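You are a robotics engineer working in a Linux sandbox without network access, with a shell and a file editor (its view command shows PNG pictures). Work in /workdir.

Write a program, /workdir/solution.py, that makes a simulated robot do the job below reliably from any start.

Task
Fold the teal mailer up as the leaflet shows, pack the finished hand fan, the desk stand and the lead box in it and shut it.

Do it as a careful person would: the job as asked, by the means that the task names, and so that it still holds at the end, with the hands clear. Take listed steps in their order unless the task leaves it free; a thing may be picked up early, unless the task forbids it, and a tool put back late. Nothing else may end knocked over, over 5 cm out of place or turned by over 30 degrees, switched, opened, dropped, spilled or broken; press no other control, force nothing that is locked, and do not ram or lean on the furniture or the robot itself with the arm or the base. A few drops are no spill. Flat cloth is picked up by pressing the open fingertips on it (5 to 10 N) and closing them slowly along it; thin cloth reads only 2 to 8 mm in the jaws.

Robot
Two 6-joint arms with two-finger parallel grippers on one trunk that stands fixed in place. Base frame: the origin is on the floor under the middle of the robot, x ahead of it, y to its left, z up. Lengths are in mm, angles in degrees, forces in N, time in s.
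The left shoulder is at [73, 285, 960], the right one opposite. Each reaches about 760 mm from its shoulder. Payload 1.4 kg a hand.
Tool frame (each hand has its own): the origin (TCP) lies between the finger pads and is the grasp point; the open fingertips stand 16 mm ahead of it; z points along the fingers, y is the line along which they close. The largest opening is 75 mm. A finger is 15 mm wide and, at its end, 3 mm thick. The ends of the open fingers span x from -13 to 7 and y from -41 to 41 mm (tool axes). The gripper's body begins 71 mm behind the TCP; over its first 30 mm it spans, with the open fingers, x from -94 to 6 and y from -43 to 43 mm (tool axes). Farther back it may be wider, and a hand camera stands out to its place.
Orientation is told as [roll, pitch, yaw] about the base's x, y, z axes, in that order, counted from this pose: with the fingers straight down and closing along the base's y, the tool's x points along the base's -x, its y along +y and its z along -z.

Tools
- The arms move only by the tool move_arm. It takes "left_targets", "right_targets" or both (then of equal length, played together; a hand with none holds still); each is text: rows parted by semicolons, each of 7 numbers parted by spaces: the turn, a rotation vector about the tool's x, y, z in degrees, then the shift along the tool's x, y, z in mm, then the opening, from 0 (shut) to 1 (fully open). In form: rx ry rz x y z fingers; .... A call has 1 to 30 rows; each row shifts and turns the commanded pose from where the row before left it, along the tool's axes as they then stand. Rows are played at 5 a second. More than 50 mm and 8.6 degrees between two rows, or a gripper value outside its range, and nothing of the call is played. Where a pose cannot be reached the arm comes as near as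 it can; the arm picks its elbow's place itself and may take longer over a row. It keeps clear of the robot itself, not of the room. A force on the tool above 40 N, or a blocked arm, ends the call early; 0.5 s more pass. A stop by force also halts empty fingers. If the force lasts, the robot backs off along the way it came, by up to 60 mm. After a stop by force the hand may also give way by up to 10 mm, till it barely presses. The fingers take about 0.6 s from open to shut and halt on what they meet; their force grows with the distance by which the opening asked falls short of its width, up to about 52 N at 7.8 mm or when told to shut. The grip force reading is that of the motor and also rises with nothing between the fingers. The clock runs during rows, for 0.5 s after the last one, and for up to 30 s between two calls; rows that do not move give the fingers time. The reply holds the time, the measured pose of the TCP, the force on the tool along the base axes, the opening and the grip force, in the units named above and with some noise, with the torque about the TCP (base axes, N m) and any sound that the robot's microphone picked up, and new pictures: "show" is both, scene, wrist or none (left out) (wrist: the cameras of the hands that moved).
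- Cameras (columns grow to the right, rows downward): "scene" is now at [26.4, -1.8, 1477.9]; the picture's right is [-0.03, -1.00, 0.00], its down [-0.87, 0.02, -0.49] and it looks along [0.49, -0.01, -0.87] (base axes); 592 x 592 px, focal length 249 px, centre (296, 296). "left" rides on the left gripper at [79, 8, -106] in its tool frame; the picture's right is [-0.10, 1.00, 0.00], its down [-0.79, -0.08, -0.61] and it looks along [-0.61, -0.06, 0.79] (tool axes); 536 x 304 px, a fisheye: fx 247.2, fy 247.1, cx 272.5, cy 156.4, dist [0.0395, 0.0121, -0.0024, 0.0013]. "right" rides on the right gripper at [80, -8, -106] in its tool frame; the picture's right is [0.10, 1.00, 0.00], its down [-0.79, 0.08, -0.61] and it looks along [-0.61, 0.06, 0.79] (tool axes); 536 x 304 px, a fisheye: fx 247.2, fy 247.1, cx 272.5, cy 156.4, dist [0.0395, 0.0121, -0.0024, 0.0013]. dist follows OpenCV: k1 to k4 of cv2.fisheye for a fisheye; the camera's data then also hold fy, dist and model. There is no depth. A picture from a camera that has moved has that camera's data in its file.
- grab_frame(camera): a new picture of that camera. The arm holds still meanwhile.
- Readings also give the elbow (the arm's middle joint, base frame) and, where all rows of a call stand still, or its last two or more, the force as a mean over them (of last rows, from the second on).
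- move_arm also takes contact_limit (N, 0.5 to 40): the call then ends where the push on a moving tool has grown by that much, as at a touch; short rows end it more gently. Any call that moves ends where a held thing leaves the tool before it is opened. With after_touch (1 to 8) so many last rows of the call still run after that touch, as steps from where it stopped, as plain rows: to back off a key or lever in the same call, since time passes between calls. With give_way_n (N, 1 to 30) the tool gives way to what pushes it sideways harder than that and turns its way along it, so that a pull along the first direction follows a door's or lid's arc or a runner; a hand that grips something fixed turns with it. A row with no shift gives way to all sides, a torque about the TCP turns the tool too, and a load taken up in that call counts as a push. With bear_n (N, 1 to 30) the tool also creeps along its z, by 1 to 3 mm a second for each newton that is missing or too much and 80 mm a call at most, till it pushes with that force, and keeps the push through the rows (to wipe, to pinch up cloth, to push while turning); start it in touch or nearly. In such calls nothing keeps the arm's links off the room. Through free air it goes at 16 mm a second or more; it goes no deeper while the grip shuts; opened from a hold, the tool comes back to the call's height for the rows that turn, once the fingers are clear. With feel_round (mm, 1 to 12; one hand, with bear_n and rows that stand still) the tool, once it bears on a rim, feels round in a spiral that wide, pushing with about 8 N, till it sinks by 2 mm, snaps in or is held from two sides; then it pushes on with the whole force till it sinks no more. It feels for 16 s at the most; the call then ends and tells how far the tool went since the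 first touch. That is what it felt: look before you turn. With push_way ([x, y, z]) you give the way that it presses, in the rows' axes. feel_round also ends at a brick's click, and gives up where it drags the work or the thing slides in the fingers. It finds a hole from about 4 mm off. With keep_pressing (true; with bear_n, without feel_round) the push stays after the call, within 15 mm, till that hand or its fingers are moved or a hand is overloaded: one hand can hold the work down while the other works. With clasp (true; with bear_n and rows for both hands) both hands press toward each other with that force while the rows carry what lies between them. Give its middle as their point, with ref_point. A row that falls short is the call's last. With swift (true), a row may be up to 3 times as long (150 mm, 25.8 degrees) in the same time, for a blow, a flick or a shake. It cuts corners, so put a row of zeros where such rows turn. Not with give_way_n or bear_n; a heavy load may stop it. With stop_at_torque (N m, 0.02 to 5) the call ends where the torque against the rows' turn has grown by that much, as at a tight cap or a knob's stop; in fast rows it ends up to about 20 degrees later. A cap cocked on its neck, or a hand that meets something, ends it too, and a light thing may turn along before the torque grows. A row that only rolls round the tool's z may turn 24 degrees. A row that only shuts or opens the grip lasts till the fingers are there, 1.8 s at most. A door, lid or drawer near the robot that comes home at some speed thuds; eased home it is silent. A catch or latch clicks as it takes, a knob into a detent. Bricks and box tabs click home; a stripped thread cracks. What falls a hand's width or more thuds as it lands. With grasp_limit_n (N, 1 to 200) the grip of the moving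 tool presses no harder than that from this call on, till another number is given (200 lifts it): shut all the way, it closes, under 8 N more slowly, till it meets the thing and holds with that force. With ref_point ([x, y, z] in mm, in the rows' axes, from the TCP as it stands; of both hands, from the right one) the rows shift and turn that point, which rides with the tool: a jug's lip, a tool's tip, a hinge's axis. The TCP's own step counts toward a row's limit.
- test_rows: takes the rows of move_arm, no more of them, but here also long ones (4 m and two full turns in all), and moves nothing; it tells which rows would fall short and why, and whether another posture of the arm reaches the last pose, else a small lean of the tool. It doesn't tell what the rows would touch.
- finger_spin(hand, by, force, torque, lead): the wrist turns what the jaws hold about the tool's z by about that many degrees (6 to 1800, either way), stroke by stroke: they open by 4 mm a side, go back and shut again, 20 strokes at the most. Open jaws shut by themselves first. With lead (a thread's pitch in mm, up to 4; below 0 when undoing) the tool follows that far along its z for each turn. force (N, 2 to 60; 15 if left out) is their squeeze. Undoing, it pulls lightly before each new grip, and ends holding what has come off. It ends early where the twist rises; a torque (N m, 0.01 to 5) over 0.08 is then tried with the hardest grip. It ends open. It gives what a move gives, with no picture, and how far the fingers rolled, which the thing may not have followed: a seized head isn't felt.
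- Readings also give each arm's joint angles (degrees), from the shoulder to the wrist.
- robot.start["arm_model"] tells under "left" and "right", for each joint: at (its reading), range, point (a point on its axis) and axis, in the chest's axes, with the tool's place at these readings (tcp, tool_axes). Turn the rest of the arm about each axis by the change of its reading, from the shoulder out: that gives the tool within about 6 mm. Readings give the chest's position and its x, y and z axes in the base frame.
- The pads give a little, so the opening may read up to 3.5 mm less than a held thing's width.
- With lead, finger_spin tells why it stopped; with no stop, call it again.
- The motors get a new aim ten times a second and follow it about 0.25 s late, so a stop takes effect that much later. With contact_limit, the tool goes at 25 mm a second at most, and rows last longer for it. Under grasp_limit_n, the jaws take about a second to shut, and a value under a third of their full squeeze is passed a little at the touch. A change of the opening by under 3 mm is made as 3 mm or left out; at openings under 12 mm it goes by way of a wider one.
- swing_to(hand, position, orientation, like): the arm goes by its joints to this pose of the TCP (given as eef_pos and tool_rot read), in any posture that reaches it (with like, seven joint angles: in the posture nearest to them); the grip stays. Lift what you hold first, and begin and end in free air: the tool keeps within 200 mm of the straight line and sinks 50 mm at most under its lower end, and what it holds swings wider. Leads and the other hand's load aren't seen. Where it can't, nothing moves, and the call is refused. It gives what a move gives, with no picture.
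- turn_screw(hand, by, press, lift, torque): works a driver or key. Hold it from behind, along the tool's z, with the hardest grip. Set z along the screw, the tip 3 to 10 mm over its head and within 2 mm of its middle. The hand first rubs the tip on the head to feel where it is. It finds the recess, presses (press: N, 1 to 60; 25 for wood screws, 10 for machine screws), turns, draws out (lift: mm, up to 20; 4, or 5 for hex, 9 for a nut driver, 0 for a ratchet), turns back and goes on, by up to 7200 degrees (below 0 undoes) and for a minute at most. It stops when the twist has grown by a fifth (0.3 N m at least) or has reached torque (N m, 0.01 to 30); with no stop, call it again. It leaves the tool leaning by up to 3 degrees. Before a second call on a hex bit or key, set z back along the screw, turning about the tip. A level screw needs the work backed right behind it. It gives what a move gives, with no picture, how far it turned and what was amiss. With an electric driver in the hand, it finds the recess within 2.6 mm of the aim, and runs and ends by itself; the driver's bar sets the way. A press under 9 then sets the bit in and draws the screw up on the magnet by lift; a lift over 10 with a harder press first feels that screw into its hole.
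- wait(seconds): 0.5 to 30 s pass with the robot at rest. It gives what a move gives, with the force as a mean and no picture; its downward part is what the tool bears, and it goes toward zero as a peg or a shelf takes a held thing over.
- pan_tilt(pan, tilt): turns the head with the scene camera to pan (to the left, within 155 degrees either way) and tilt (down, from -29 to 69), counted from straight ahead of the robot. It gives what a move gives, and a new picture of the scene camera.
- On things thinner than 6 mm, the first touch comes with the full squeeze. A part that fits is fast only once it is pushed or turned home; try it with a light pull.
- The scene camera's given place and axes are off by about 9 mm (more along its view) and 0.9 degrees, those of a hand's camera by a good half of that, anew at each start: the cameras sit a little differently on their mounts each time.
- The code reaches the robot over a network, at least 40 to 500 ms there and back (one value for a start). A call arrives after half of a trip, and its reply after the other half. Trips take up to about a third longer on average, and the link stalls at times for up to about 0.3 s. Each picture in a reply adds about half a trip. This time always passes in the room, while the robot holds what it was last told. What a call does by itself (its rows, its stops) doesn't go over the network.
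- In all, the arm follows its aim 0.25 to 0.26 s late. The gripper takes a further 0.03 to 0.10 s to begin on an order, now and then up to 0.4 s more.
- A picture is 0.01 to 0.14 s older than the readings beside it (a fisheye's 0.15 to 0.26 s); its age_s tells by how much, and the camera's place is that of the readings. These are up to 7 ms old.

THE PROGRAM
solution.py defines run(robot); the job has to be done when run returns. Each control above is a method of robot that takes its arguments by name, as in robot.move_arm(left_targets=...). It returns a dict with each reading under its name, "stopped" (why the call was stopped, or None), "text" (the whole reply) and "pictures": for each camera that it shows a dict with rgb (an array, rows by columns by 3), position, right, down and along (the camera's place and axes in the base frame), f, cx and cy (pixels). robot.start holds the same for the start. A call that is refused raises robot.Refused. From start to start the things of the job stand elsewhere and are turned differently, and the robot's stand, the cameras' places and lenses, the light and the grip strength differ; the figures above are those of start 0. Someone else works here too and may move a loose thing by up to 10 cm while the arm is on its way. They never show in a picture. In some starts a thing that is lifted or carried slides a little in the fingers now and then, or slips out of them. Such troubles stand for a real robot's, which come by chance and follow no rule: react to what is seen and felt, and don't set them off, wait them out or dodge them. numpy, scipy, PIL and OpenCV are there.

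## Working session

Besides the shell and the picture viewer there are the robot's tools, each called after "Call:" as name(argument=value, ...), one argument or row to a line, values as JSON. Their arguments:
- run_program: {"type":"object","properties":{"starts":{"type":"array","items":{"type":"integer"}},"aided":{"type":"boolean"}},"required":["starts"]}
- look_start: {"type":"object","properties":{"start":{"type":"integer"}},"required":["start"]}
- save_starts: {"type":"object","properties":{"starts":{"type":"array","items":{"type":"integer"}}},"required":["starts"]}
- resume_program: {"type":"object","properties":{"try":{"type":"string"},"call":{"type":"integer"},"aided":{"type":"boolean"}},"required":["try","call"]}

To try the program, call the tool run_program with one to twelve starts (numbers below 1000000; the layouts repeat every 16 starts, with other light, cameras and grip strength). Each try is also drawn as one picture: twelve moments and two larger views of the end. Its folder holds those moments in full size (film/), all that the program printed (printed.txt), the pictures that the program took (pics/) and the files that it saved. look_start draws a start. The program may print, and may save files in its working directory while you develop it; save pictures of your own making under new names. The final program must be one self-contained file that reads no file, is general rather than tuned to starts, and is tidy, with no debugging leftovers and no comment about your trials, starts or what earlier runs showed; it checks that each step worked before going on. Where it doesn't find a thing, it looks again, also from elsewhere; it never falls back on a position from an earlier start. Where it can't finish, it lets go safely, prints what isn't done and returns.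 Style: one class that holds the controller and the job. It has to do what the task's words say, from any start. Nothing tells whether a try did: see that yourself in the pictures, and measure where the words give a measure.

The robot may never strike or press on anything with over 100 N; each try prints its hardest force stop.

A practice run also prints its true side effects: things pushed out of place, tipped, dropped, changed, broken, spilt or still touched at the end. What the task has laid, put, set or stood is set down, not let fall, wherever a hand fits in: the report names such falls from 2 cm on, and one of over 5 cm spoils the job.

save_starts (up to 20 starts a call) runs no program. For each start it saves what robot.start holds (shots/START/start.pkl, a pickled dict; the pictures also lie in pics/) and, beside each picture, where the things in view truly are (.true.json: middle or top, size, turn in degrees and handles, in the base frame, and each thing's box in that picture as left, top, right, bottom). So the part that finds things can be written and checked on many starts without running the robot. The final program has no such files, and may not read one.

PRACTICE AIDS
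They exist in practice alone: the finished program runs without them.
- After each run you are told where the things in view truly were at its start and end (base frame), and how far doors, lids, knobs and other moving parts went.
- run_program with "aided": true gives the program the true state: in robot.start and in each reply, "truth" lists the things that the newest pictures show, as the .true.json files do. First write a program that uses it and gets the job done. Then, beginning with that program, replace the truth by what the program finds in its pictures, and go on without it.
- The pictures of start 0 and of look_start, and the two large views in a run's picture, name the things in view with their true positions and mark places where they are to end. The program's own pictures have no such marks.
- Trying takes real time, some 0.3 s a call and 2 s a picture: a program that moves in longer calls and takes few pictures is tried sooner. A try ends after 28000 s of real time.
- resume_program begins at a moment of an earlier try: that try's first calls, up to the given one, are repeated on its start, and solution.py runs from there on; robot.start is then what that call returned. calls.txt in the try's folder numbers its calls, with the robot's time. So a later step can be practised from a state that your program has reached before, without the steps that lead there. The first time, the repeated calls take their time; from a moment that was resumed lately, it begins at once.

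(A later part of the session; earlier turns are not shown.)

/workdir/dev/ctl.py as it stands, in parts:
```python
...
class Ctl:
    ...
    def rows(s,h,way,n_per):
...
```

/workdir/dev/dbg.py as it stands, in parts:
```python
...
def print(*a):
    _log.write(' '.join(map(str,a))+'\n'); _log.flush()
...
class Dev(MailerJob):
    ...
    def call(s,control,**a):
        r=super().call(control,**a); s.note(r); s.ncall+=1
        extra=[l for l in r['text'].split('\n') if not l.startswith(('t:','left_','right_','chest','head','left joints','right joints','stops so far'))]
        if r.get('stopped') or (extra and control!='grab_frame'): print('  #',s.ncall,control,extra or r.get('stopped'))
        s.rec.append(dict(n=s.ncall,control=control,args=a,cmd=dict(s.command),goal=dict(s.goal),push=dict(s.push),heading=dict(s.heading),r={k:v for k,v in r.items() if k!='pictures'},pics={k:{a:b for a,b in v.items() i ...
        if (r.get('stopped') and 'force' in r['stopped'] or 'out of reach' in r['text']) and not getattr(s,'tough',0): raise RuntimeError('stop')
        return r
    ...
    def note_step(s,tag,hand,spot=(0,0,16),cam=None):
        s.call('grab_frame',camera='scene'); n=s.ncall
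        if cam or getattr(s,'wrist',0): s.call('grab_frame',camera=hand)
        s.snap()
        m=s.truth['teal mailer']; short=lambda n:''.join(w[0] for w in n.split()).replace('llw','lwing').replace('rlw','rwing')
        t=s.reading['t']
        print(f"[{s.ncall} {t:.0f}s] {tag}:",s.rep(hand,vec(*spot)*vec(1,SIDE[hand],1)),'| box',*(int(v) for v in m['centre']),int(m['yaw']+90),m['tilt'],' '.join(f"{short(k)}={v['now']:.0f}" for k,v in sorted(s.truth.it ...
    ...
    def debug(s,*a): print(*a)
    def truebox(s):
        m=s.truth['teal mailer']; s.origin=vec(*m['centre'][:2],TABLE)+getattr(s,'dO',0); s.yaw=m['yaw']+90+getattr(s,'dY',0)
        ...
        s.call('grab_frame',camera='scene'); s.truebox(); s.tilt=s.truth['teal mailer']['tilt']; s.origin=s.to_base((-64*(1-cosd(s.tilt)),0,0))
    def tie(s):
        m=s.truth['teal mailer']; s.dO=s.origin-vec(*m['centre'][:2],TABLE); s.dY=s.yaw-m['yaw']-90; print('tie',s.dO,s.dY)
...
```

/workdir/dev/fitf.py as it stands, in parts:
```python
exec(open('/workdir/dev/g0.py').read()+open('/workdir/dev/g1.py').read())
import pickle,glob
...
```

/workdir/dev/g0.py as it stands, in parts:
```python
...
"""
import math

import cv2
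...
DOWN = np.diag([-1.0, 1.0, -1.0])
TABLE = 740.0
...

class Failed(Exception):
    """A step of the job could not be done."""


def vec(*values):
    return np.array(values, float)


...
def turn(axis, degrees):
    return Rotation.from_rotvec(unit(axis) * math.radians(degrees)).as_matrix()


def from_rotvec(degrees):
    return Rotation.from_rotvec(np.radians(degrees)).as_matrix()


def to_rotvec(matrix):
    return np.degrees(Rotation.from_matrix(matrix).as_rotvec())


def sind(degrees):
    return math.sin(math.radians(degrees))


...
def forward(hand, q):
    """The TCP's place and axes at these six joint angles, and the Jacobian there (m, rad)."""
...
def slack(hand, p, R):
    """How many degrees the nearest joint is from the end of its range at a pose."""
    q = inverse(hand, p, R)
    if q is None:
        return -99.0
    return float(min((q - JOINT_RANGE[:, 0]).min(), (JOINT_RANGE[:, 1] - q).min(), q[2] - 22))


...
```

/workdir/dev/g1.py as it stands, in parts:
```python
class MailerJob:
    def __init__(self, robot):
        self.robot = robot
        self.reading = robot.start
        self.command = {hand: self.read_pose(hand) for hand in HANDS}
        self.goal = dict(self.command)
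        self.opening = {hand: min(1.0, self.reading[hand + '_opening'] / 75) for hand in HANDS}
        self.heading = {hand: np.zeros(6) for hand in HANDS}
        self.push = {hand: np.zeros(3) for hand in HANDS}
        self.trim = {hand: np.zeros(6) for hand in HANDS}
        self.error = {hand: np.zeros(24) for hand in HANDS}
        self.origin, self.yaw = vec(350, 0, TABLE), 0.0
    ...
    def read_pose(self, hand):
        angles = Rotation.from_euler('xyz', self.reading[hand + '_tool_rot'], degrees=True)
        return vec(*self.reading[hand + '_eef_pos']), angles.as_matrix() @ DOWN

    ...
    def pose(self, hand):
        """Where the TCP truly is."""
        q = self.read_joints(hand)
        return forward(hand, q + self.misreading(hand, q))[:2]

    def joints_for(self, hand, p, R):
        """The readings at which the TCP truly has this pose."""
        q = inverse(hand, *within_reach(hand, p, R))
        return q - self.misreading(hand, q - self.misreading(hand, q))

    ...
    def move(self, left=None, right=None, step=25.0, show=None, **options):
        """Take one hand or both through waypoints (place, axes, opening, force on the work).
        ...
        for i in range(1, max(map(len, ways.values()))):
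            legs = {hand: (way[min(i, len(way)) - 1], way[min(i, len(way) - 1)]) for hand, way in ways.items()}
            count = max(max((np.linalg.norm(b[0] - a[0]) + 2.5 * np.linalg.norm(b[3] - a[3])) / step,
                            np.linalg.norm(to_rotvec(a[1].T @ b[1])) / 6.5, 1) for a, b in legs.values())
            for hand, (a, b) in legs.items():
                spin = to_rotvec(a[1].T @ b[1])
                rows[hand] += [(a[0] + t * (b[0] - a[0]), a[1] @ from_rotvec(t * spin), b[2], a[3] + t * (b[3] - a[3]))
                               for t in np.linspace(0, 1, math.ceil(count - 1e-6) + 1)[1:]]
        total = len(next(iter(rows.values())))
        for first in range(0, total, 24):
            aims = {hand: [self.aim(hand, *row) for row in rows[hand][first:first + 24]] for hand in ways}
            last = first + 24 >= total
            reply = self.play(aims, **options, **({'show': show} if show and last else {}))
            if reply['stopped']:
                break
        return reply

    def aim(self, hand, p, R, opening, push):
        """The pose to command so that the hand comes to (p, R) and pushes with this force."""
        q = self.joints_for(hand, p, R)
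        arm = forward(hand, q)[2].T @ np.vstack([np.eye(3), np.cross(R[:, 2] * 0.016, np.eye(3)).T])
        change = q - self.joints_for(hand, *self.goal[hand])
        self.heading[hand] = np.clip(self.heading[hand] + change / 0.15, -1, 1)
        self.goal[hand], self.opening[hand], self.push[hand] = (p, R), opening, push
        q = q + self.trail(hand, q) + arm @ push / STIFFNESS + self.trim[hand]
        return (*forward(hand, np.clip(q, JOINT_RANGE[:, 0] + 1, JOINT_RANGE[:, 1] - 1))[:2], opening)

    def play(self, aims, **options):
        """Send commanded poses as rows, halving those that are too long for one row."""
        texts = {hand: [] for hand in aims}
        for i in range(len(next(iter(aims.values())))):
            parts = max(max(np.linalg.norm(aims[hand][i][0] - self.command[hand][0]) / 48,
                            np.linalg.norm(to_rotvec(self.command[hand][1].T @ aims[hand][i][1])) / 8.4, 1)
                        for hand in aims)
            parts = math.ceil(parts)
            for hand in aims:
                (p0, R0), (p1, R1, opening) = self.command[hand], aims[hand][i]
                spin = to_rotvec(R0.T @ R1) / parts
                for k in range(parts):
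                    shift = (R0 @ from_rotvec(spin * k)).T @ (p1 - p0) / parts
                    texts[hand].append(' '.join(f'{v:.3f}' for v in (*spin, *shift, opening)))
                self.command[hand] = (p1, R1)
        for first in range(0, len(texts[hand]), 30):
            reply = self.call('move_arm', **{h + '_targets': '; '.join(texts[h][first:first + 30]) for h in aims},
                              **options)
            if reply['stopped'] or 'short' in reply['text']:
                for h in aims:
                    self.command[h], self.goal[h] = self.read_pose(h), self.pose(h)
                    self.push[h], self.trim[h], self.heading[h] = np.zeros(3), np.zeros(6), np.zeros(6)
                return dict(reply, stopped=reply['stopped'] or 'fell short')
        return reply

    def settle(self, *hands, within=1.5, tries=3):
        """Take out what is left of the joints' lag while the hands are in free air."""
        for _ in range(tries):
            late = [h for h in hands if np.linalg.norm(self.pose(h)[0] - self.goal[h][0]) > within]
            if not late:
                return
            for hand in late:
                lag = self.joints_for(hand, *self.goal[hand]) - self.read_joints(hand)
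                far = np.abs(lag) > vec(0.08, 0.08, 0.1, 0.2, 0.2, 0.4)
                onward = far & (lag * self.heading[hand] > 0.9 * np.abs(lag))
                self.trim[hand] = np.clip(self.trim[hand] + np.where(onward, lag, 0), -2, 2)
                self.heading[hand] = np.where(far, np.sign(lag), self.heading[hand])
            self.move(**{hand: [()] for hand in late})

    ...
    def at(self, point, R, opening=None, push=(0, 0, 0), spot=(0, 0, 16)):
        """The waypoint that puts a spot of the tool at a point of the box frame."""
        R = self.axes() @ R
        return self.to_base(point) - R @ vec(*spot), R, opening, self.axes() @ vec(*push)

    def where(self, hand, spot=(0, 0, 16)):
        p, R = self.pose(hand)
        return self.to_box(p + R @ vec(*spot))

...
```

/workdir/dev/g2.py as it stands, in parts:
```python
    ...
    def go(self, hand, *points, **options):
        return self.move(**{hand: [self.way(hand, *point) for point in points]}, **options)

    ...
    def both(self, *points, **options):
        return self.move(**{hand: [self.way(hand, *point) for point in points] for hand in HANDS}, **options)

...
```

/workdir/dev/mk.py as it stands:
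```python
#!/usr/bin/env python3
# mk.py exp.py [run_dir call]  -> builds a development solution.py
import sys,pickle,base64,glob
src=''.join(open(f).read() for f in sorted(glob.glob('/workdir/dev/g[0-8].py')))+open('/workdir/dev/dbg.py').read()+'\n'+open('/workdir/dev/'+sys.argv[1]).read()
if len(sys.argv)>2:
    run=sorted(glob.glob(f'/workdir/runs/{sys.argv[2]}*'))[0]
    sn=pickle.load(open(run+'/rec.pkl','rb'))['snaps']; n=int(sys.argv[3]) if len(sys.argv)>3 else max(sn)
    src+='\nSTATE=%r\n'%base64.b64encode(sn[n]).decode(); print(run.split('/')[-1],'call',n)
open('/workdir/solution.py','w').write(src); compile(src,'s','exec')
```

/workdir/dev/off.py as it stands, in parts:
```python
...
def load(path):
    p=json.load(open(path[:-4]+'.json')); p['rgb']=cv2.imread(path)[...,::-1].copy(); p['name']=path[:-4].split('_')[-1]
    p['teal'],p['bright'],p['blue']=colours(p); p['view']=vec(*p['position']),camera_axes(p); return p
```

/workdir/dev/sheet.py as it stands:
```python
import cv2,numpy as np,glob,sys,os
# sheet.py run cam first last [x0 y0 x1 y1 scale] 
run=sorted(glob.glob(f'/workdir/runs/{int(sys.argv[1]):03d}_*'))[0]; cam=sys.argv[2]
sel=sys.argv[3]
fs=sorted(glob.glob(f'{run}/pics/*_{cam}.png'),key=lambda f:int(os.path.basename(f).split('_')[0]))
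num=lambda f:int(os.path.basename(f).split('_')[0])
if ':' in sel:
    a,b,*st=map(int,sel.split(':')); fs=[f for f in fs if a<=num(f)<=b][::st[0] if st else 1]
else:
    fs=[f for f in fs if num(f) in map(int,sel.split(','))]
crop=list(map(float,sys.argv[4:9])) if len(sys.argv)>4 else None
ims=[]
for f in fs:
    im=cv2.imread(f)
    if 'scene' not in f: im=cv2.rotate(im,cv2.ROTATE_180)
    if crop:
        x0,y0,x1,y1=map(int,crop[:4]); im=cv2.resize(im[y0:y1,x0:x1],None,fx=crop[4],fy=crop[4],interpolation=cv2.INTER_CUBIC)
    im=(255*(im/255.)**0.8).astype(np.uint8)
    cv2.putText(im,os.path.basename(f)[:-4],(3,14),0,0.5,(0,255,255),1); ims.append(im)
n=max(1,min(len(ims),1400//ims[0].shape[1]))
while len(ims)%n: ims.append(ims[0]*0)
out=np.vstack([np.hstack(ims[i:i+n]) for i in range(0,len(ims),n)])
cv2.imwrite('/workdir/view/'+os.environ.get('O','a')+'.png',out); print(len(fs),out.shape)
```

View /workdir/start0/pics/000_scene.png

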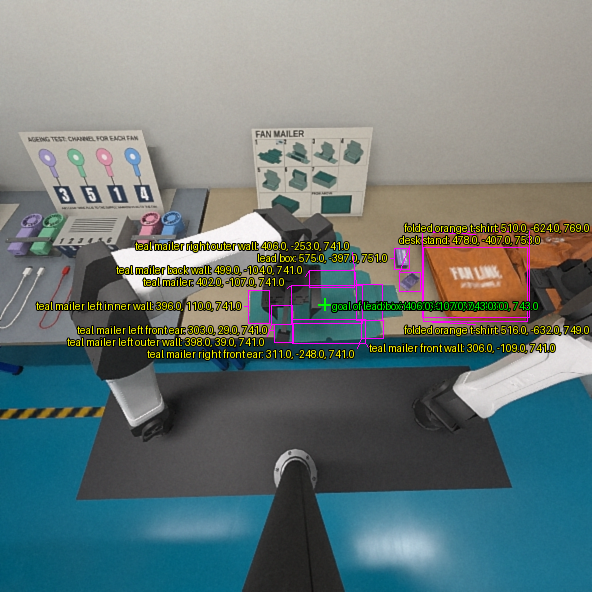

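```bash
cd /workdir && tail -12 runs/059_start0/log.txt; cat runs/060_start0/log.txt | tail -20; ls runs/060_start0/pics | tail -30; cat dev/e18.py; python3 - <<'E'
import pickle
L=pickle.load(open('/workdir/dev/layouts.pkl','rb'))
print(type(L)); 
k=list(L)[0] if isinstance(L,dict) else 0
print(L[k] if not isinstance(L[k],dict) else {a:str(b)[:200] for a,b in L[k].items()})
E
```

```text
[219 334s] 65: r [ -19.5 -140.3  112.1] e=[2.5 2.5 2. ] r=1.4 F=[ 2.2 -1.7 -0.9] o=0.0 | box 375 -30 742 2 0 fw=89 lfe=90 liw=99 low=90 lwt=82 rbe=94 rfe=100 riw=6 row=72 rwt=7  tabl=107.1,0.4
  grip says [377.8 -32.7 740. ] 0.7
[223 338s] 90: r [-26.7 -88.6  95.6] e=[-5.6  5.9  1.8] r=2.7 F=[-2.6 -2.2  2.3] o=38.0 | box 375 -30 741 2 0 fw=89 lfe=90 liw=98 low=90 lwt=82 rbe=94 rfe=100 riw=14 row=90 rwt=44  tabl=107.1,0.4
[226 340s] over: r [-26.4 -92.5  73. ] e=[-3.2  9.4 -4.9] r=3.3 F=[-1.  -0.4  1.6] o=75.0 | box 375 -30 741 2 0 fw=89 lfe=90 liw=98 low=90 lwt=82 rbe=94 rfe=98 riw=11 row=82 rwt=92  tabl=107.1,0.4
[229 342s] astride: r [ -25.4 -100.6   53.8] e=[-2.4  3.8 -1.8] r=1.0 F=[-1.   1.1  4.8] o=71.1 | box 375 -30 741 2 0 fw=90 lfe=90 liw=99 low=90 lwt=82 rbe=94 rfe=97 riw=54 row=85 rwt=72  tabl=107.3,0.4
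  # 230 move_arm ['stopped in row 7 (right hand): the held thing left the tool; the commanded pose is now the measured one']
[232 345s] closing: r [ -24.  -107.1   27.7] e=[0. 0. 0.] r=0.0 F=[-1.5 -0.5  3.2] o=15.7 | box 376 -29 741 2 0 fw=90 lfe=90 liw=98 low=90 lwt=82 rbe=92 rfe=92 riw=100 row=90 rwt=72  tabl=107.1,0.4 tabr=97.6,2.1
[234 347s] squeezed: r [ -23.2 -109.4   27.6] e=[-1.2  0.6  3.6] r=0.5 F=[-0.9  0.8  7.2] o=8.3 | box 376 -28 742 2 0 fw=90 lfe=90 liw=98 low=90 lwt=82 rbe=90 rfe=90 riw=114 row=90 rwt=66  tabl=107.1,0.4 tabr=107.1,2.2
  # 237 move_arm ['heard: click, click']
[238 352s] pressed 2: r [ -25.9 -110.6   24.9] e=[-3.9 -0.6 -2.1] r=0.9 F=[-0.1  0.8 17. ] o=9.2 | box 376 -28 742 2 0 fw=90 lfe=90 liw=98 low=90 lwt=82 rbe=90 rfe=90 riw=100 row=90 rwt=80  tabl=107.3,0.4 tabr=107.0,0.7
[240 354s] relaxed: r [ -24.  -109.6   25.9] e=[1.9 1.  1.1] r=0.5 F=[-0.1  1.8  3.9] o=8.6 | box 376 -28 742 2 0 fw=90 lfe=90 liw=98 low=90 lwt=82 rbe=90 rfe=90 riw=100 row=90 rwt=80  tabl=107.3,0.4 tabr=107.2,0.7
== MARK end call 240 t 354.1
[242 357s] up: r [  -9.4 -109.1   86.1] e=[ 0.6  0.9 -1.9] r=0.5 F=[-2.3 -1.3 -0.2] o=0.0 | box 378 -32 741 2 0 lfe=90 liw=98 low=90 lwt=81 rbe=90 rfe=90 riw=100 row=90 rwt=80  tabl=105.7,0.6 tabr=105.9,0.8
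[245 362s] pressed: r [ -15.1 -111.2   65.5] e=[-5.1 -1.2 -3.5] r=1.2 F=[-2.6 -0.3 26.1] o=0.0 | box 378 -32 741 2 0 lbe=90 lfe=90 liw=98 low=90 lwt=81 rbe=90 rfe=90 riw=86 row=90 rwt=94  tabl=105.8,0.5 tabr=107.1,-1.0
[247 365s] off: r [ -21.4 -128.9  119. ] e=[-1.4  1.1 -1. ] r=0.8 F=[-0.9  0.5 -1.4] o=75.0 | box 379 -68 741 3 0 fw=90 low=90 lwt=81 rbe=90 rfe=90 riw=86 row=90 rwt=93  tabl=105.9,0.6 tabr=105.9,-0.8
  # 252 move_arm ['the left wrist leant on something, up to 5 N']
[259 381s] parked: l [-130.3  461.7  202.6] e=[ 7.9 -1.6 -1.4] r=5.4 F=[-1.7 -0.9 -0.9] o=75.0 | box 372 -74 741 24 0 fw=90 riw=86 row=90 rwt=93  tabl=105.9,0.6 tabr=105.9,-0.8
== MARK end call 259 t 380.7
293_scene.json
293_scene.png
295_scene.json
295_scene.png
298_scene.json
298_scene.png
300_scene.json
300_scene.png
302_left.json
302_left.png
304_left.json
304_left.png
306_left.json
306_left.png
308_right.json
308_right.png
310_right.json
310_right.png
312_scene.json
312_scene.png
def exp(s):
    s.tough=1; s.truebox()
    L=(0,18,0)
    s.both(((-22,110,26),L,0.4),((-22,110,26),L,0.4),((-22,110,95),L,0.4),((-12,110,92),L,0),((-10,110,88),L,0),step=20); s.note_step('up','right')
    s.both(((-10,110,76),L,0),step=8); s.both(((-10,110,69),L,0,(0,0,-6)),((-10,110,69),L,0,(0,0,-20)),step=4); s.note_step('pressed','right')
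    s.both(((-10,110,69),L,0),((-20,130,120),L,1),step=15); s.note_step('off','right')
    def look(h,p,near,yaw=0):
        R=leaning(0,near,yaw); m=vec(1,SIDE[h],1); R=R*m*m[:,None]
        s.move(**{h:[(vec(*p),R,1.0,np.zeros(3)),()]},step=40); s.call('grab_frame',camera=h)
    look('left',(560,225,850),35); look('left',(620,225,820),30)
    look('left',(600,-20,900),75)
    look('right',(500,-400,830),0); look('right',(480,-400,790),30)
    s.park('left','right'); s.note_step('parked','left')
<class 'dict'>
{'o': '[ 402. -107.]', 'yaw': '2.0', 'items': "{'finished hand fan': ([641.0, 224.0, 762.0], [175.0, 70.0, 44.0], 95.0), 'desk stand': ([478.0, -407.0, 753.0], [68.0, 38.0, 26.0], -51.0), 'lead box': ([575.0, -397.0, 751.0], [75.0, 36.0, 22.0], 17"}
```

```bash
cd /workdir && python3 dev/sheet.py 60 left 302,304,306 && O=b python3 dev/sheet.py 60 right 308,310 && python3 - <<'E'
import pickle
L=pickle.load(open('/workdir/dev/layouts.pkl','rb'))
for k,v in L.items():
    print(k,v['o'],v['yaw'],{n[-5:]:(int(i[0][0]),int(i[0][1]),int(i[2]),tuple(map(int,i[1]))) for n,i in v['items'].items()},{a:b for a,b in v.items() if a not in('o','yaw','items')})
E
```

```text
3 (608, 1072, 3)
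2 (304, 1072, 3)
0 [ 402. -107.] 2.0 {'d fan': (641, 224, 95, (175, 70, 44)), 'stand': (478, -407, -51, (68, 38, 26)), 'd box': (575, -397, 175, (75, 36, 22))} {}
1 [417.  -3.] 25.0 {'d fan': (507, 414, 165, (175, 70, 44)), 'stand': (375, -258, -84, (68, 38, 26)), 'd box': (651, -118, 3, (75, 36, 22))} {}
2 [329.  -9.] 21.0 {'d fan': (342, 334, -59, (175, 70, 44)), 'stand': (599, -308, -109, (68, 38, 26)), 'd box': (393, -351, -92, (75, 36, 22))} {}
3 [350.  96.] -28.0 {'d fan': (426, 397, -12, (175, 70, 44)), 'stand': (368, -256, 163, (68, 38, 26)), 'd box': (623, -174, 146, (75, 36, 22))} {}
4 [324.  43.] -4.0 {'d fan': (546, 307, 34, (175, 70, 44)), 'stand': (421, -282, 1, (68, 38, 26)), 'd box': (651, -131, -96, (75, 36, 22))} {}
5 [382.  16.] 6.0 {'d fan': (464, 368, 22, (175, 70, 44)), 'stand': (654, -219, -115, (68, 38, 26)), 'd box': (561, -212, -129, (75, 36, 22))} {}
6 [269. -25.] 0.0 {'d fan': (524, 239, -140, (175, 70, 44)), 'stand': (234, -331, -5, (68, 38, 26)), 'd box': (334, -342, 40, (75, 36, 22))} {}
7 [418.  53.] -19.0 {'d fan': (584, 278, 148, (175, 70, 44)), 'stand': (567, -212, 3, (68, 38, 26)), 'd box': (363, -275, 17, (75, 36, 22))} {}
8 [316.  75.] -14.0 {'d fan': (578, 304, -161, (175, 70, 44)), 'stand': (557, -233, 45, (68, 38, 26)), 'd box': (379, -192, 150, (75, 36, 22))} {}
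9 [369.  54.] 23.0 {'d fan': (542, 347, 111, (175, 70, 44)), 'stand': (287, -256, 124, (68, 38, 26)), 'd box': (595, -168, 179, (75, 36, 22))} {}
10 [395. 107.] -10.0 {'d fan': (456, 464, -155, (175, 70, 44)), 'stand': (418, -201, -65, (68, 38, 26)), 'd box': (625, -131, 55, (75, 36, 22))} {}
11 [356. -35.] 20.0 {'d fan': (655, 382, 68, (175, 70, 44)), 'stand': (266, -300, -37, (68, 38, 26)), 'd box': (560, -206, 32, (75, 36, 22))} {}
12 [390. -35.] 30.0 {'d fan': (712, 297, 38, (175, 70, 44)), 'stand': (319, -350, 114, (68, 38, 26)), 'd box': (567, -337, -130, (75, 36, 22))} {}
13 [353. 143.] 11.0 {'d fan': (528, 488, 8, (175, 70, 44)), 'stand': (396, -185, -11, (68, 38, 26)), 'd box': (501, -160, 47, (75, 36, 22))} {}
14 [298. -44.] 28.0 {'d fan': (479, 287, 12, (175, 70, 44)), 'stand': (414, -341, 155, (68, 38, 26)), 'd box': (528, -286, 22, (75, 36, 22))} {}
15 [362. -72.] 0.0 {'d fan': (521, 265, -39, (175, 70, 44)), 'stand': (258, -361, -4, (68, 38, 26)), 'd box': (552, -306, 95, (75, 36, 22))} {}
```

View /workdir/view/a.png

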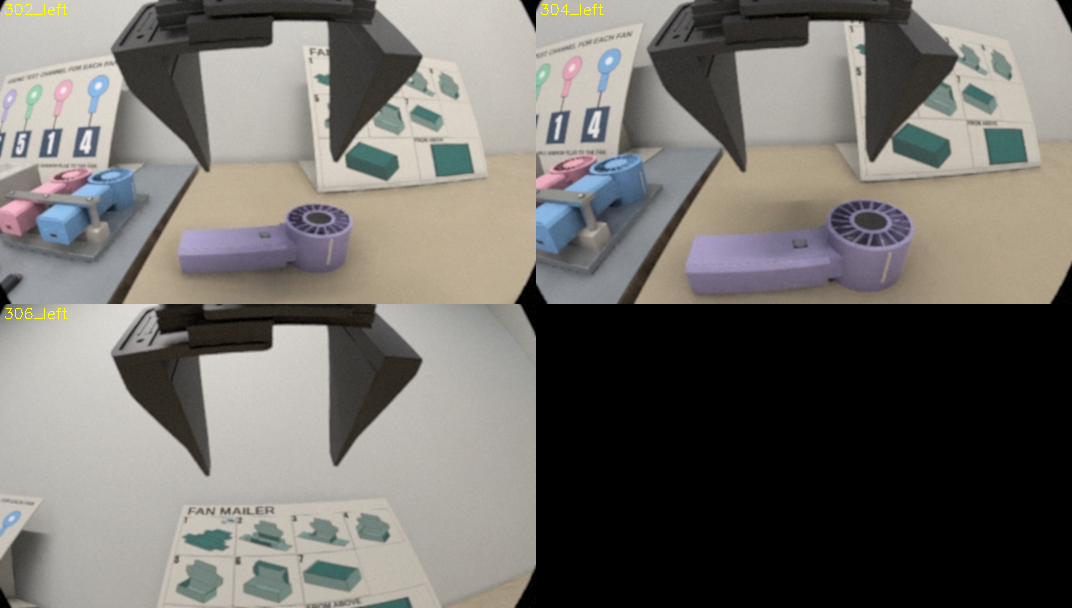

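View /workdir/view/b.png

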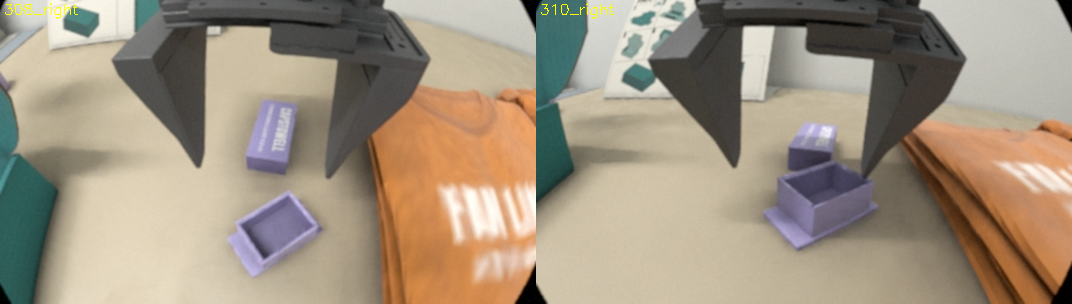

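```bash
cd /workdir
python3 - <<'E'
import re
s=open('/workdir/dev/g1.py').read()
old=s[s.index("        total = len(next(iter(rows.values())))"):s.index("    def aim(self")]
new='''        total, first = len(next(iter(rows.values()))), 0
        while first < total:
            aims = {hand: [self.aim(hand, *row) for row in rows[hand][first:first + 24]] for hand in ways}
            reply, played = self.play(aims, **options, **({'show': show} if show and first + 24 >= total else {}))
            if reply['stopped'] and (self.carried or 'left the tool' not in reply['stopped']):
                break
            first += played
        return reply

'''
s=s.replace(old,new)
old=s[s.index("    def play(self"):s.index("    def settle(self")]
new='''    def play(self, aims, **options):
        """Send commanded poses as rows, halving those that are too long; also tells how many were played."""
        texts, numbers = {hand: [] for hand in aims}, []
        for i in range(len(next(iter(aims.values())))):
            parts = max(max(np.linalg.norm(aims[hand][i][0] - self.command[hand][0]) / 48,
                            np.linalg.norm(to_rotvec(self.command[hand][1].T @ aims[hand][i][1])) / 8.4, 1)
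                        for hand in aims)
            parts = math.ceil(parts)
            numbers += [i] * parts
            for hand in aims:
                (p0, R0), (p1, R1, opening) = self.command[hand], aims[hand][i]
                spin = to_rotvec(R0.T @ R1) / parts
                for k in range(parts):
                    shift = (R0 @ from_rotvec(spin * k)).T @ (p1 - p0) / parts
                    texts[hand].append(' '.join(f'{v:.3f}' for v in (*spin, *shift, opening)))
                self.command[hand] = (p1, R1)
        for first in range(0, len(numbers), 30):
            reply = self.call('move_arm', **{h + '_targets': '; '.join(texts[h][first:first + 30]) for h in aims},
                              **options)
            if reply['stopped'] or 'short' in reply['text']:
                for h in aims:
                    self.command[h], self.goal[h] = self.read_pose(h), self.pose(h)
                    self.push[h], self.trim[h], self.heading[h] = np.zeros(3), np.zeros(6), np.zeros(6)
                row = re.search(r'in row (\\d+)', reply['text'])
                played = numbers[min(first + int(row[1]), len(numbers)) - 1] if row else numbers[-1]
                return dict(reply, stopped=reply['stopped'] or 'fell short'), max(played, 1)
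        return reply, numbers[-1] + 1

'''
s=s.replace(old,new)
s=s.replace("class MailerJob:\n","class MailerJob:\n    carried = None\n\n")
open('/workdir/dev/g1.py','w').write(s)
s=open('/workdir/dev/g0.py').read()
s=s.replace("import math\n","import itertools\nimport math\nimport re\n")
s=s.replace("\n\nclass Failed","""
# The things to pack: size, the width where they are held, the hand that takes them and its squeeze.
FAN, STAND, LEAD_BOX = 'finished hand fan', 'desk stand', 'lead box'
THINGS = {LEAD_BOX: ((75, 36, 22), 36, 'right', 18), STAND: ((68, 38, 26), 34, 'right', 18),
          FAN: ((175, 70, 44), 36, 'left', 35)}


class Failed""")
open('/workdir/dev/g0.py','w').write(s)
s=open('/workdir/dev/dbg.py').read()
s=s.replace("    def tie(s):","""    def find(s,name):
        t=s.truth[name]; return vec(*t['centre'][:2],TABLE),turn(Z,t['yaw'])
    def items(s):
        s.call('grab_frame',camera='scene'); m=s.truth['teal mailer']; A=turn(Z,m['yaw']+90)
        print('   items',{n[-4:]:(*((vec(*s.truth[n]['centre'])-vec(*m['centre'][:2],740))@A).round().astype(int).tolist(),int(s.truth[n]['yaw']-m['yaw']-90),s.truth[n]['tilt']) for n in THINGS})
    def tie(s):""")
open('/workdir/dev/dbg.py','w').write(s)
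E
cat > dev/g4.py <<'E'

    # ------------------------------------------------------------------ the things

    def travel(self, hand, *points, **options):
        """Go through waypoints in straight lines, turning the hand the way that its joints allow."""
        way, (p0, R0) = [], self.goal[hand]
        for p, R, *rest in points:
            q0, q1 = self.joints_for(hand, p0, R0), self.joints_for(hand, p, R)
            if abs(q1[5] - q0[5]) > 70:
                way += [(p0 + t * (p - p0), forward(hand, q0 + t * (q1 - q0))[1], *rest) for t in (1 / 3, 2 / 3)]
            way.append((p, R, *rest))
            p0, R0 = p, R
        return self.move(**{hand: way}, **{'step': 35, **options})

    @staticmethod
    def grasp(name, flip, pitch, roll=0):
        """The TCP's pose in a thing's own frame; the fan's x points to the end of its handle."""
        R = turn(X, roll) @ turn(Y, pitch) @ turn(Z, 180 * flip) @ DOWN
        along = max(2, -8 + 38 * math.tan(math.radians(38 * flip - pitch))) if name == FAN else 0
        return vec(along, 0, 8 + 24 * abs(sind(roll))) - 16 * R[:, 2], R

    def choose_grasp(self, name, place, axes):
        """The most upright way to take a thing that the arm reaches."""
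        hand = THINGS[name][2]
        ways = itertools.product((0, 1), range(-50, 51, 10), range(-20, 21, 5))
        for flip, pitch, roll in sorted(ways, key=lambda way: 12 * way[0] + abs(way[1]) + 1.5 * abs(way[2])):
            p, R = self.grasp(name, flip, pitch, roll)
            clear = (p + np.array([[-95, 0, -50], [93, 0, -106]]) @ R.T)[:, 2].min() > 30
            if clear and p[0] < 45 and min(slack(hand, place + axes @ p + up * Z, axes @ R) for up in (0, 60)) > 7:
                return flip, pitch, roll
        raise Failed(f'the {name} is out of reach')

    def take(self, name):
        """Pick a thing up; tells whether it is in the hand."""
        _, width, hand, squeeze = THINGS[name]
        place, axes = self.find(name)
        flip, pitch, roll = self.choose_grasp(name, place, axes)
        p, R = self.grasp(name, flip, pitch, roll)
        p, R, opening = place + axes @ p, axes @ R, (width + 26) / 75
        self.debug('grasp', flip, pitch, roll)
        self.travel(hand, (p - 70 * R[:, 2] + 20 * Z, R, opening, np.zeros(3)))
        self.move(**{hand: [(p - 30 * R[:, 2], R), (p, R)]}, step=14)
        self.settle(hand)
        self.move(**{hand: [(p, R, 0)] * 6}, grasp_limit_n=squeeze)
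        self.note_step('shut', hand, cam=1)
        self.carried = name, flip, pitch
        self.move(**{hand: [(p + 25 * Z, axes @ self.grasp(name, flip, pitch)[1])]}, step=12)
        return abs(self.reading[hand + '_opening'] - width) < 7

    def carrying(self, point, axes, opening=0.0, push=(0, 0, 0)):
        """The waypoint that has the carried thing at this pose of the box frame."""
        p, R = self.grasp(*self.carried)
        return self.at(point + axes @ p, axes @ R, opening, push, (0, 0, 0))

    def pack_small(self, name, y):
        """Lay a small thing along the back wall; the hand leans to keep clear of the lid."""
        hand, way = 'right', self.carrying
        if not self.take(name):
            raise Failed('missed')
        level = turn(Z, 90 + 180 * self.carried[1])
        tilted = turn(Y, -28) @ level
        self.travel(hand, way(vec(-10, min(self.where(hand)[1], -270), 75), level), way(vec(-15, -190, 100), turn(Y, -15) @ level),
                    way(vec(-10, y, 95), tilted), way(vec(14, y, 60), tilted))
        self.settle(hand)
        self.note_step('over', hand, cam=1)
        self.move(**{hand: [way(vec(39, y, 26), tilted)]}, step=12)
        self.move(**{hand: [way(vec(41, y, 12), tilted, push=-1.5 * Z)]}, step=5)
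        self.note_step('down', hand, cam=1)
        self.items()
        opening = (THINGS[name][1] + 9) / 75
        away = [way(vec(x, y, z), tilted, opening) for x, z in ((41, 13), (41, 13), (41, 13), (30, 40), (-5, 100))]
        self.carried = None
        self.move(**{hand: away}, step=16)
        self.note_step('away', hand, cam=1)
        self.go(hand, ((-20, 280, 130), (0, 10, 70)), step=35)
        self.items()

    def pack_fan(self):
        """Lay the fan along the front wall."""
        hand, way = 'left', self.carrying
        if not self.take(FAN):
            raise Failed('missed')
        level = turn(Z, -90 + 180 * self.carried[1])
        self.travel(hand, way(vec(-12, max(self.where(hand)[1], 300), 50), level), way(vec(-12, 230, 92), level), way(vec(-10, 0, 90), level))
        self.settle(hand)
        self.note_step('over', hand, cam=1)
        self.items()
        self.move(**{hand: [way(vec(-10, 0, 48), level), way(vec(-19, 0, 40), level), way(vec(-19, 0, 16), level)]}, step=10)
        self.move(**{hand: [way(vec(-19, 0, 3), level, push=-2 * Z)]}, step=5)
        self.note_step('down', hand, cam=1)
        away = [way(vec(x, 0, z), level, 0.6) for x, z in ((-19, 4), (-19, 4), (-19, 4), (-15, 40), (-15, 100))]
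        self.carried = None
        self.move(**{hand: away}, step=16)
        self.note_step('away', hand, cam=1)
        self.go(hand, ((-20, 280, 130), (0, 10, 70)), step=35)
        self.items()
E
cat > dev/e19.py <<'E'
def exp(s):
    s.truebox(); L=(0,18,0)
    s.both(((-22,110,26),L,0.35),((-22,110,26),L,0.35),((-22,110,26),L,0.35),((-42,110,100),L,0.35),step=18)
    s.both(((-40,280,130),(0,10,50)),step=35); s.note_step('off','right'); s.truebox()
    s.pack_small(LEAD_BOX,-54); s.truebox(); s.pack_small(STAND,15); s.truebox(); s.pack_fan(); s.note_step('packed','left')
E
python3 dev/mk.py e19.py 059 240
```

```text
059_start0 call 240
```

Call:
resume_program(
  try="059_start0",
  call=240,
  aided=true,
)

```text
start 0: the program ran to its end; ended at 445 s after 63 calls; force stops 0; side effects: pk fan is still touched; picture: runs/061_start0/film.png
truly, at the start (base frame, mm): teal mailer middle [402.0, -107.0, 741.0], turned -88.0 degrees; finished hand fan middle [641.0, 224.0, 762.0], turned 95.0 degrees; teal mailer inside top [406.0, -107.0, 743.0], turned -88.0 degrees; desk stand middle [478.0, -407.0, 753.0], turned -51.0 degrees; lead box middle [575.0, -397.0, 751.0], turned 175.0 degrees; teal mailer left front ear middle [303.0, 29.0, 741.0], turned to -0.0 degrees (shut 90.0, open 0.0); teal mailer front wall middle [306.0, -109.0, 741.0], turned to 0.0 degrees (shut 90.0, open 0.0); teal mailer left outer wall middle [398.0, 39.0, 741.0], turned to 0.0 degrees (shut 90.0, open 0.0); teal mailer left wall top middle [397.0, 75.0, 741.0], turned to 0.0 degrees (shut 90.0, open 0.0); teal mailer left inner wall middle [396.0, 110.0, 741.0], turned to 0.0 degrees (shut 90.0, open 0.0); teal mailer left back ear middle [493.0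, 35.0, 741.0], turned to 0.0 degrees (shut 90.0, open 0.0); folded orange t-shirt middle [510.0, -624.0, 769.0], turned -89.0 degrees; teal mailer right front ear middle [311.0, -248.0, 741.0], turned to -0.0 degrees (shut 90.0, open 0.0); folded orange t-shirt middle [516.0, -632.0, 749.0], turned -91.0 degrees; teal mailer back wall middle [499.0, -104.0, 741.0], turned to -0.0 degrees (shut 90.0, open 0.0); teal mailer right outer wall middle [406.0, -253.0, 741.0], turned to 0.0 degrees (shut 90.0, open 0.0)
truly, at the end (base frame, mm): teal mailer middle [391.0, -21.0, 741.0], turned -88.0 degrees; finished hand fan middle [613.0, 222.0, 774.0], turned 96.0 degrees; teal mailer inside top [395.0, -21.0, 743.0], turned -88.0 degrees; desk stand middle [430.0, 13.0, 756.0], turned 93.0 degrees; lead box middle [436.0, -67.0, 754.0], turned -88.0 degrees; teal mailer right lid wing middle [460.0, -144.0, 870.0], turned to -0.1 degrees (shut 90.0, open 0.0); teal mailer right wall top middle [395.0, -131.0, 807.0], turned to 79.6 degrees (shut 90.0, open 0.0); teal mailer right outer wall middle [395.0, -134.0, 774.0], turned to 89.7 degrees (shut 90.0, open 0.0); teal mailer right inner wall middle [395.0, -127.0, 776.0], turned to 99.7 degrees (shut 90.0, open 0.0); teal mailer left lid wing middle [450.0, 108.0, 870.0], turned to 0.8 degrees (shut 90.0, open 0.0); teal mailer left wall top middle [386.0, 89.0, 807.0], turned to 81.5 degrees (shut 90.0, open 0.0); teal mailer left inner wall middle [387.0, 86.0, 775.0], turned to 97.7 degrees (shut 90.0, open 0.0); pink and blue fan jig middle [699.0, 493.0, 770.0], turned -90.0 degrees; teal mailer back wall middle [455.0, -18.0, 774.0], turned to 89.3 degrees (shut 90.0, open 0.0); teal mailer lid middle [455.0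, -18.0, 869.0], turned to 1.3 degrees (shut 90.0, open 0.0); teal mailer front wall middle [327.0, -23.0, 774.0], turned to 90.0 degrees (shut 90.0, open 0.0)
truly, parts that move: teal mailer left front ear turns from 90 (shut) to 0 (open) degrees: -0 at the start, -0 to 89.9 on the way, 89.6 at the end; teal mailer front wall turns from 90 (shut) to 0 (open) degrees: 0 at the start, 0 to 90 on the way, 90 at the end; teal mailer left outer wall turns from 90 (shut) to 0 (open) degrees: 0 at the start, 0 to 90.3 on the way, 89.6 at the end; teal mailer left wall top turns from 90 (shut) to 0 (open) degrees: 0 at the start, 0 to 82 on the way, 81.5 at the end; teal mailer left inner wall turns from 90 (shut) to 0 (open) degrees: 0 at the start, 0 to 98.5 on the way, 97.7 at the end; teal mailer left back ear turns from 90 (shut) to 0 (open) degrees: 0 at the start, 0 to 89.6 on the way, 89.6 at the end; teal mailer right front ear turns from 90 (shut) to 0 (open) degrees: -0 at the start, -0 to 89.6 on the way, 89.6 at the end; teal mailer back wall turns from 90 (shut) to 0 (open) degrees: -0 at the start, -0 to 89.3 on the way, 89.3 at the end
```

```bash
cd /workdir && cat runs/061*/log.txt | sed 's/ \(fw\|l[fb]e\|liw\|low\|lwt\|r[fb]e\|riw\|row\|rwt\|tab.\)=[-0-9.,]*//g'
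```

```text
[243 360s] off: r [ -42.  -277.9  128.7] e=[-2.   2.1 -1.3] r=2.4 F=[-0.1  0.3 -1.2] o=26.7 | box 377 -32 741 2 0 
grasp 1 20 0
[251 371s] shut: r [ 185.8 -362.6   11.2] e=[-0.7  0.7  3.2] r=0.7 F=[-1.   0.3 -0.6] o=35.2 | box 377 -32 741 2 0 
[258 382s] over: r [ 10.3 -52.8  67.1] e=[ 0.1  1.2 -0. ] r=0.5 F=[-0.6  0.4  1.6] o=35.1 | box 377 -32 741 2 0 bw=89 
[262 385s] down: r [ 42.5 -49.8  23.4] e=[5.2 4.2 4.3] r=1.4 F=[-2.9 -1.3  3.5] o=35.1 | box 378 -31 741 2 0 bw=89 
   items {' box': (41, -47, 22, -91, 30), 'tand': (87, -379, 13, -53, 0), ' fan': (272, 246, 22, 93, 0)}
[266 389s] away: r [ -4.  -52.7 110.8] e=[4.8 1.3 3.8] r=1.3 F=[ 1.3  1.1 -0.2] o=45.1 | box 379 -31 741 2 0 bw=89 
   items {' box': (44, -48, 14, -89, 0), 'tand': (86, -379, 13, -53, 0), ' fan': (271, 246, 22, 93, 0)}
grasp 0 0 0
[276 405s] shut: r [  88.7 -373.9   11.5] e=[ 1.3 -0.6  3.5] r=0.4 F=[ 0.9  0.6 -0.5] o=35.2 | box 379 -31 741 2 0 
[284 419s] over: r [10.7 14.  67.1] e=[ 0.4 -1.   0. ] r=0.5 F=[ 1.6  1.5 -1. ] o=35.2 | box 379 -31 741 2 0 bw=89 
[288 422s] down: r [43.6 27.8 31.2] e=[ 6.4 12.8 12.2] r=2.9 F=[-3.9 -4.   7.9] o=35.2 | box 389 -26 746 2 2 bw=89 
   items {' box': (44, -47, 21, -90, 2), 'tand': (32, 32, 33, 90, 31), ' fan': (261, 241, 22, 93, 0)}
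[292 426s] away: r [ -5.3  16.4 108.2] e=[3.5 1.4 1.2] r=1.0 F=[ 1.8  1.5 -0.4] o=43.2 | box 391 -21 741 2 0 bw=89 
   items {' box': (43, -48, 14, -90, 0), 'tand': (40, 33, 16, 91, 0), ' fan': (258, 236, 22, 93, 0)}
grasp 0 0 -15
[302 442s] shut: l [250.7 246.8  20.7] e=[ 5.5 -1.2  6.5] r=1.2 F=[0.6 0.2 4.9] o=43.9 | box 391 -21 741 2 0 bw=89 
EXC Failed('missed') ['run:979', 'exp:988', 'pack_fan:900']
== MARK end call 303 t 444.5
```

```bash
cd /workdir && ls runs/061_start0/pics | grep png | tail -32 | tr '\n' ' '; python3 dev/sheet.py 61 right 290:400 60 0 480 304 0.8; O=b python3 dev/sheet.py 61 left 290:400
```

```text
294_scene.png 297_scene.png 304_scene.png 305_right.png 311_scene.png 312_right.png 315_scene.png 316_right.png 317_scene.png 319_scene.png 320_right.png 322_scene.png 329_scene.png 330_right.png 337_scene.png 338_right.png 341_scene.png 342_right.png 343_scene.png 345_scene.png 346_right.png 348_scene.png 355_scene.png 356_left.png 8 (486, 1344, 3)
1 (304, 536, 3)
```

View /workdir/view/a.png

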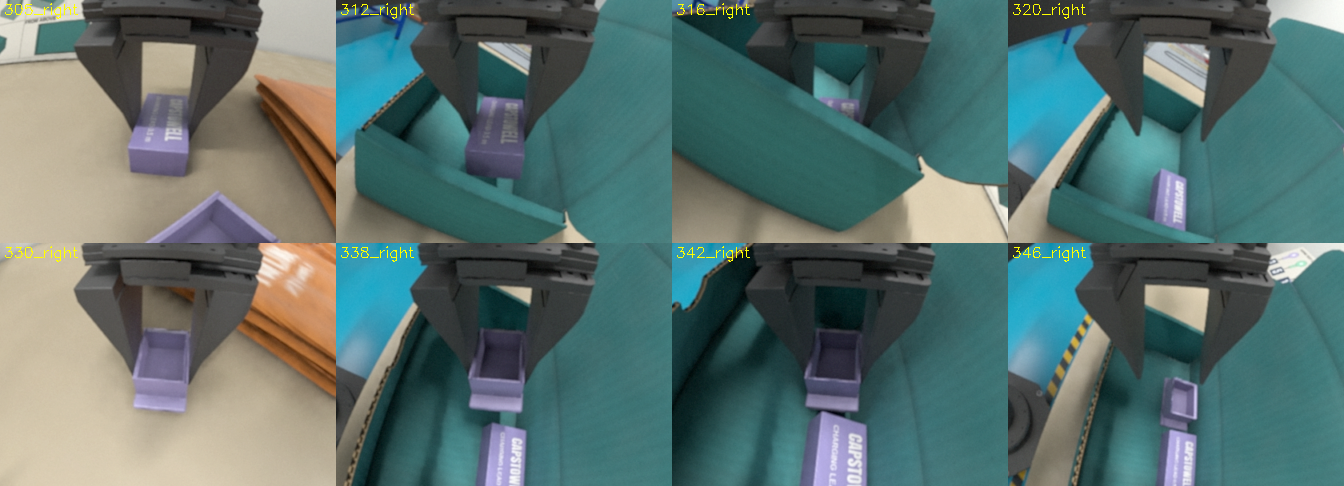

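View /workdir/view/b.png

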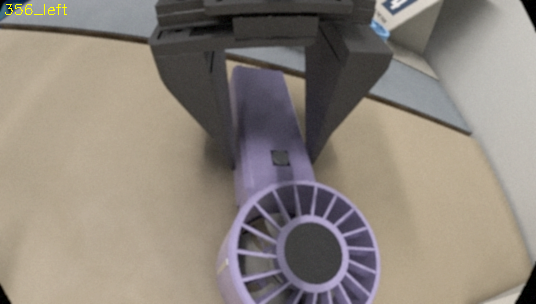

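```bash
cd /workdir && python3 - <<'E'
s=open('/workdir/dev/g4.py').read()
a=s.index("    @staticmethod\n    def grasp("); b=s.index("    def carrying(")
s=s[:a]+'''    @staticmethod
    def grasp(name, flip, pitch, roll):
        """The TCP's pose in a thing's own frame; the fan's x points to the end of its handle."""
        R = turn(X, roll) @ turn(Z, 180 * flip) @ turn(Y, pitch) @ DOWN
        along = max(2, -8 + 38 * math.tan(math.radians(38 + pitch if flip else -pitch))) if name == FAN else 0
        return vec(along, 0, 7 + 22 * abs(sind(roll))) - 16 * R[:, 2], R

    def reaches(self, name, way, place, axes):
        """Whether the arm gets to a thing that lies so, with this way (flip, pitch, roll) of holding it."""
        p, R = self.grasp(name, *way)
        clear = (p + np.array([[-95, 0, -50], [93, 0, -106]]) @ R.T)[:, 2].min() > 30 and p[0] < 60
        return clear and min(slack(THINGS[name][2], place + axes @ p + up * Z, axes @ R) for up in (0, 60)) > 7

    def take(self, name, way):
        """Pick a thing up; tells whether it is in the hand."""
        _, width, hand, squeeze = THINGS[name]
        place, axes = self.find(name)
        p, R = self.grasp(name, *way)
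        p, R, opening = place + axes @ p, axes @ R, (width + 28) / 75
        self.debug('grasp', way)
        self.travel(hand, (p - 70 * R[:, 2] + 20 * Z, R, opening, np.zeros(3)))
        self.move(**{hand: [(p - 30 * R[:, 2], R), (p, R)]}, step=14)
        self.settle(hand)
        self.move(**{hand: [(p, R, 0)] * 5}, grasp_limit_n=squeeze)
        self.note_step('shut', hand, cam=1)
        self.carried = name, *way
        self.move(**{hand: [(p + 22 * Z, R)]}, step=12)
        return -4 < self.reading[hand + '_opening'] - width < 12

    def set_aside(self, name, spot):
        """Move a thing to a spot on the table, turned so that it is easy to take from there."""
        _, width, hand, _ = THINGS[name]
        place, axes = self.find(name)
        ways = sorted(itertools.product((0, 1), range(-50, 51, 10), range(-20, 21, 5)),
                      key=lambda way: 12 * way[0] * (name == FAN) + abs(way[1] + 5) + 1.5 * abs(way[2]))
        way, yaw = next((way, yaw) for way in ways if self.reaches(name, way, place, axes)
                        for yaw in sorted(range(-180, 180, 15), key=lambda yaw: abs(sind(yaw)) + abs(yaw) / 900)
                        if self.reaches(name, way, spot, turn(Z, yaw)))
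        if not self.take(name, way):
            raise Failed('missed')
        p, R = self.grasp(name, *way)
        p, R = spot + turn(Z, yaw) @ p, turn(Z, yaw) @ R
        self.travel(hand, (p + 22 * Z, R), step=28)
        self.move(**{hand: [(p - 1 * Z, R, 0, -1.5 * Z)]}, step=6)
        self.carried = None
        self.move(**{hand: [(p, R, (width + 24) / 75, np.zeros(3))] * 3 + [(p - 70 * R[:, 2] + 20 * Z, R)]}, step=20)
        self.note_step('aside', hand, cam=1)

    def take_for_packing(self, name, pitch):
        place, axes = self.find(name)
        way = next(way for way in ((0, pitch, 0), (1, pitch, 0)) if self.reaches(name, way, place, axes))
        if not self.take(name, way):
            raise Failed('missed')

'''+s[b:]
s=s.replace("""        if not self.take(name):
            raise Failed('missed')
        level""","""        self.take_for_packing(name, -20)
        level""").replace("""        if not self.take(FAN):
            raise Failed('missed')
        level""","""        self.take_for_packing(FAN, 0)
        level""")
open('/workdir/dev/g4.py','w').write(s)
s=open('/workdir/dev/g0.py').read()
s=s.replace("FAN: ((175, 70, 44), 36,","FAN: ((175, 70, 44), 38,").replace("(68, 38, 26), 34,","(68, 38, 26), 36,")
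open('/workdir/dev/g0.py','w').write(s)
E
cat > dev/e19.py <<'E'
def exp(s):
    s.truebox(); 
    s.pack_small(STAND,20); s.truebox(); s.set_aside(FAN,vec(500,340,740)); s.items(); s.pack_fan(); s.note_step('packed','left')
E
cat > dev/lg.sh <<'E'
#!/bin/bash
cat /workdir/runs/$1*/log.txt | sed 's/ \(fw\|l[fb]e\|liw\|low\|lwt\|r[fb]e\|riw\|row\|rwt\|tab.\)=[-0-9.,]*//g'
E
chmod +x dev/lg.sh
python3 dev/mk.py e19.py 061 266; sed -i "s/    s.truebox(); $/    s.truebox(); s.go('right',((-20,280,130),(0,10,70)),step=35)/" dev/e19.py; python3 dev/mk.py e19.py 061 266
```

```text
061_start0 call 266
061_start0 call 266
```

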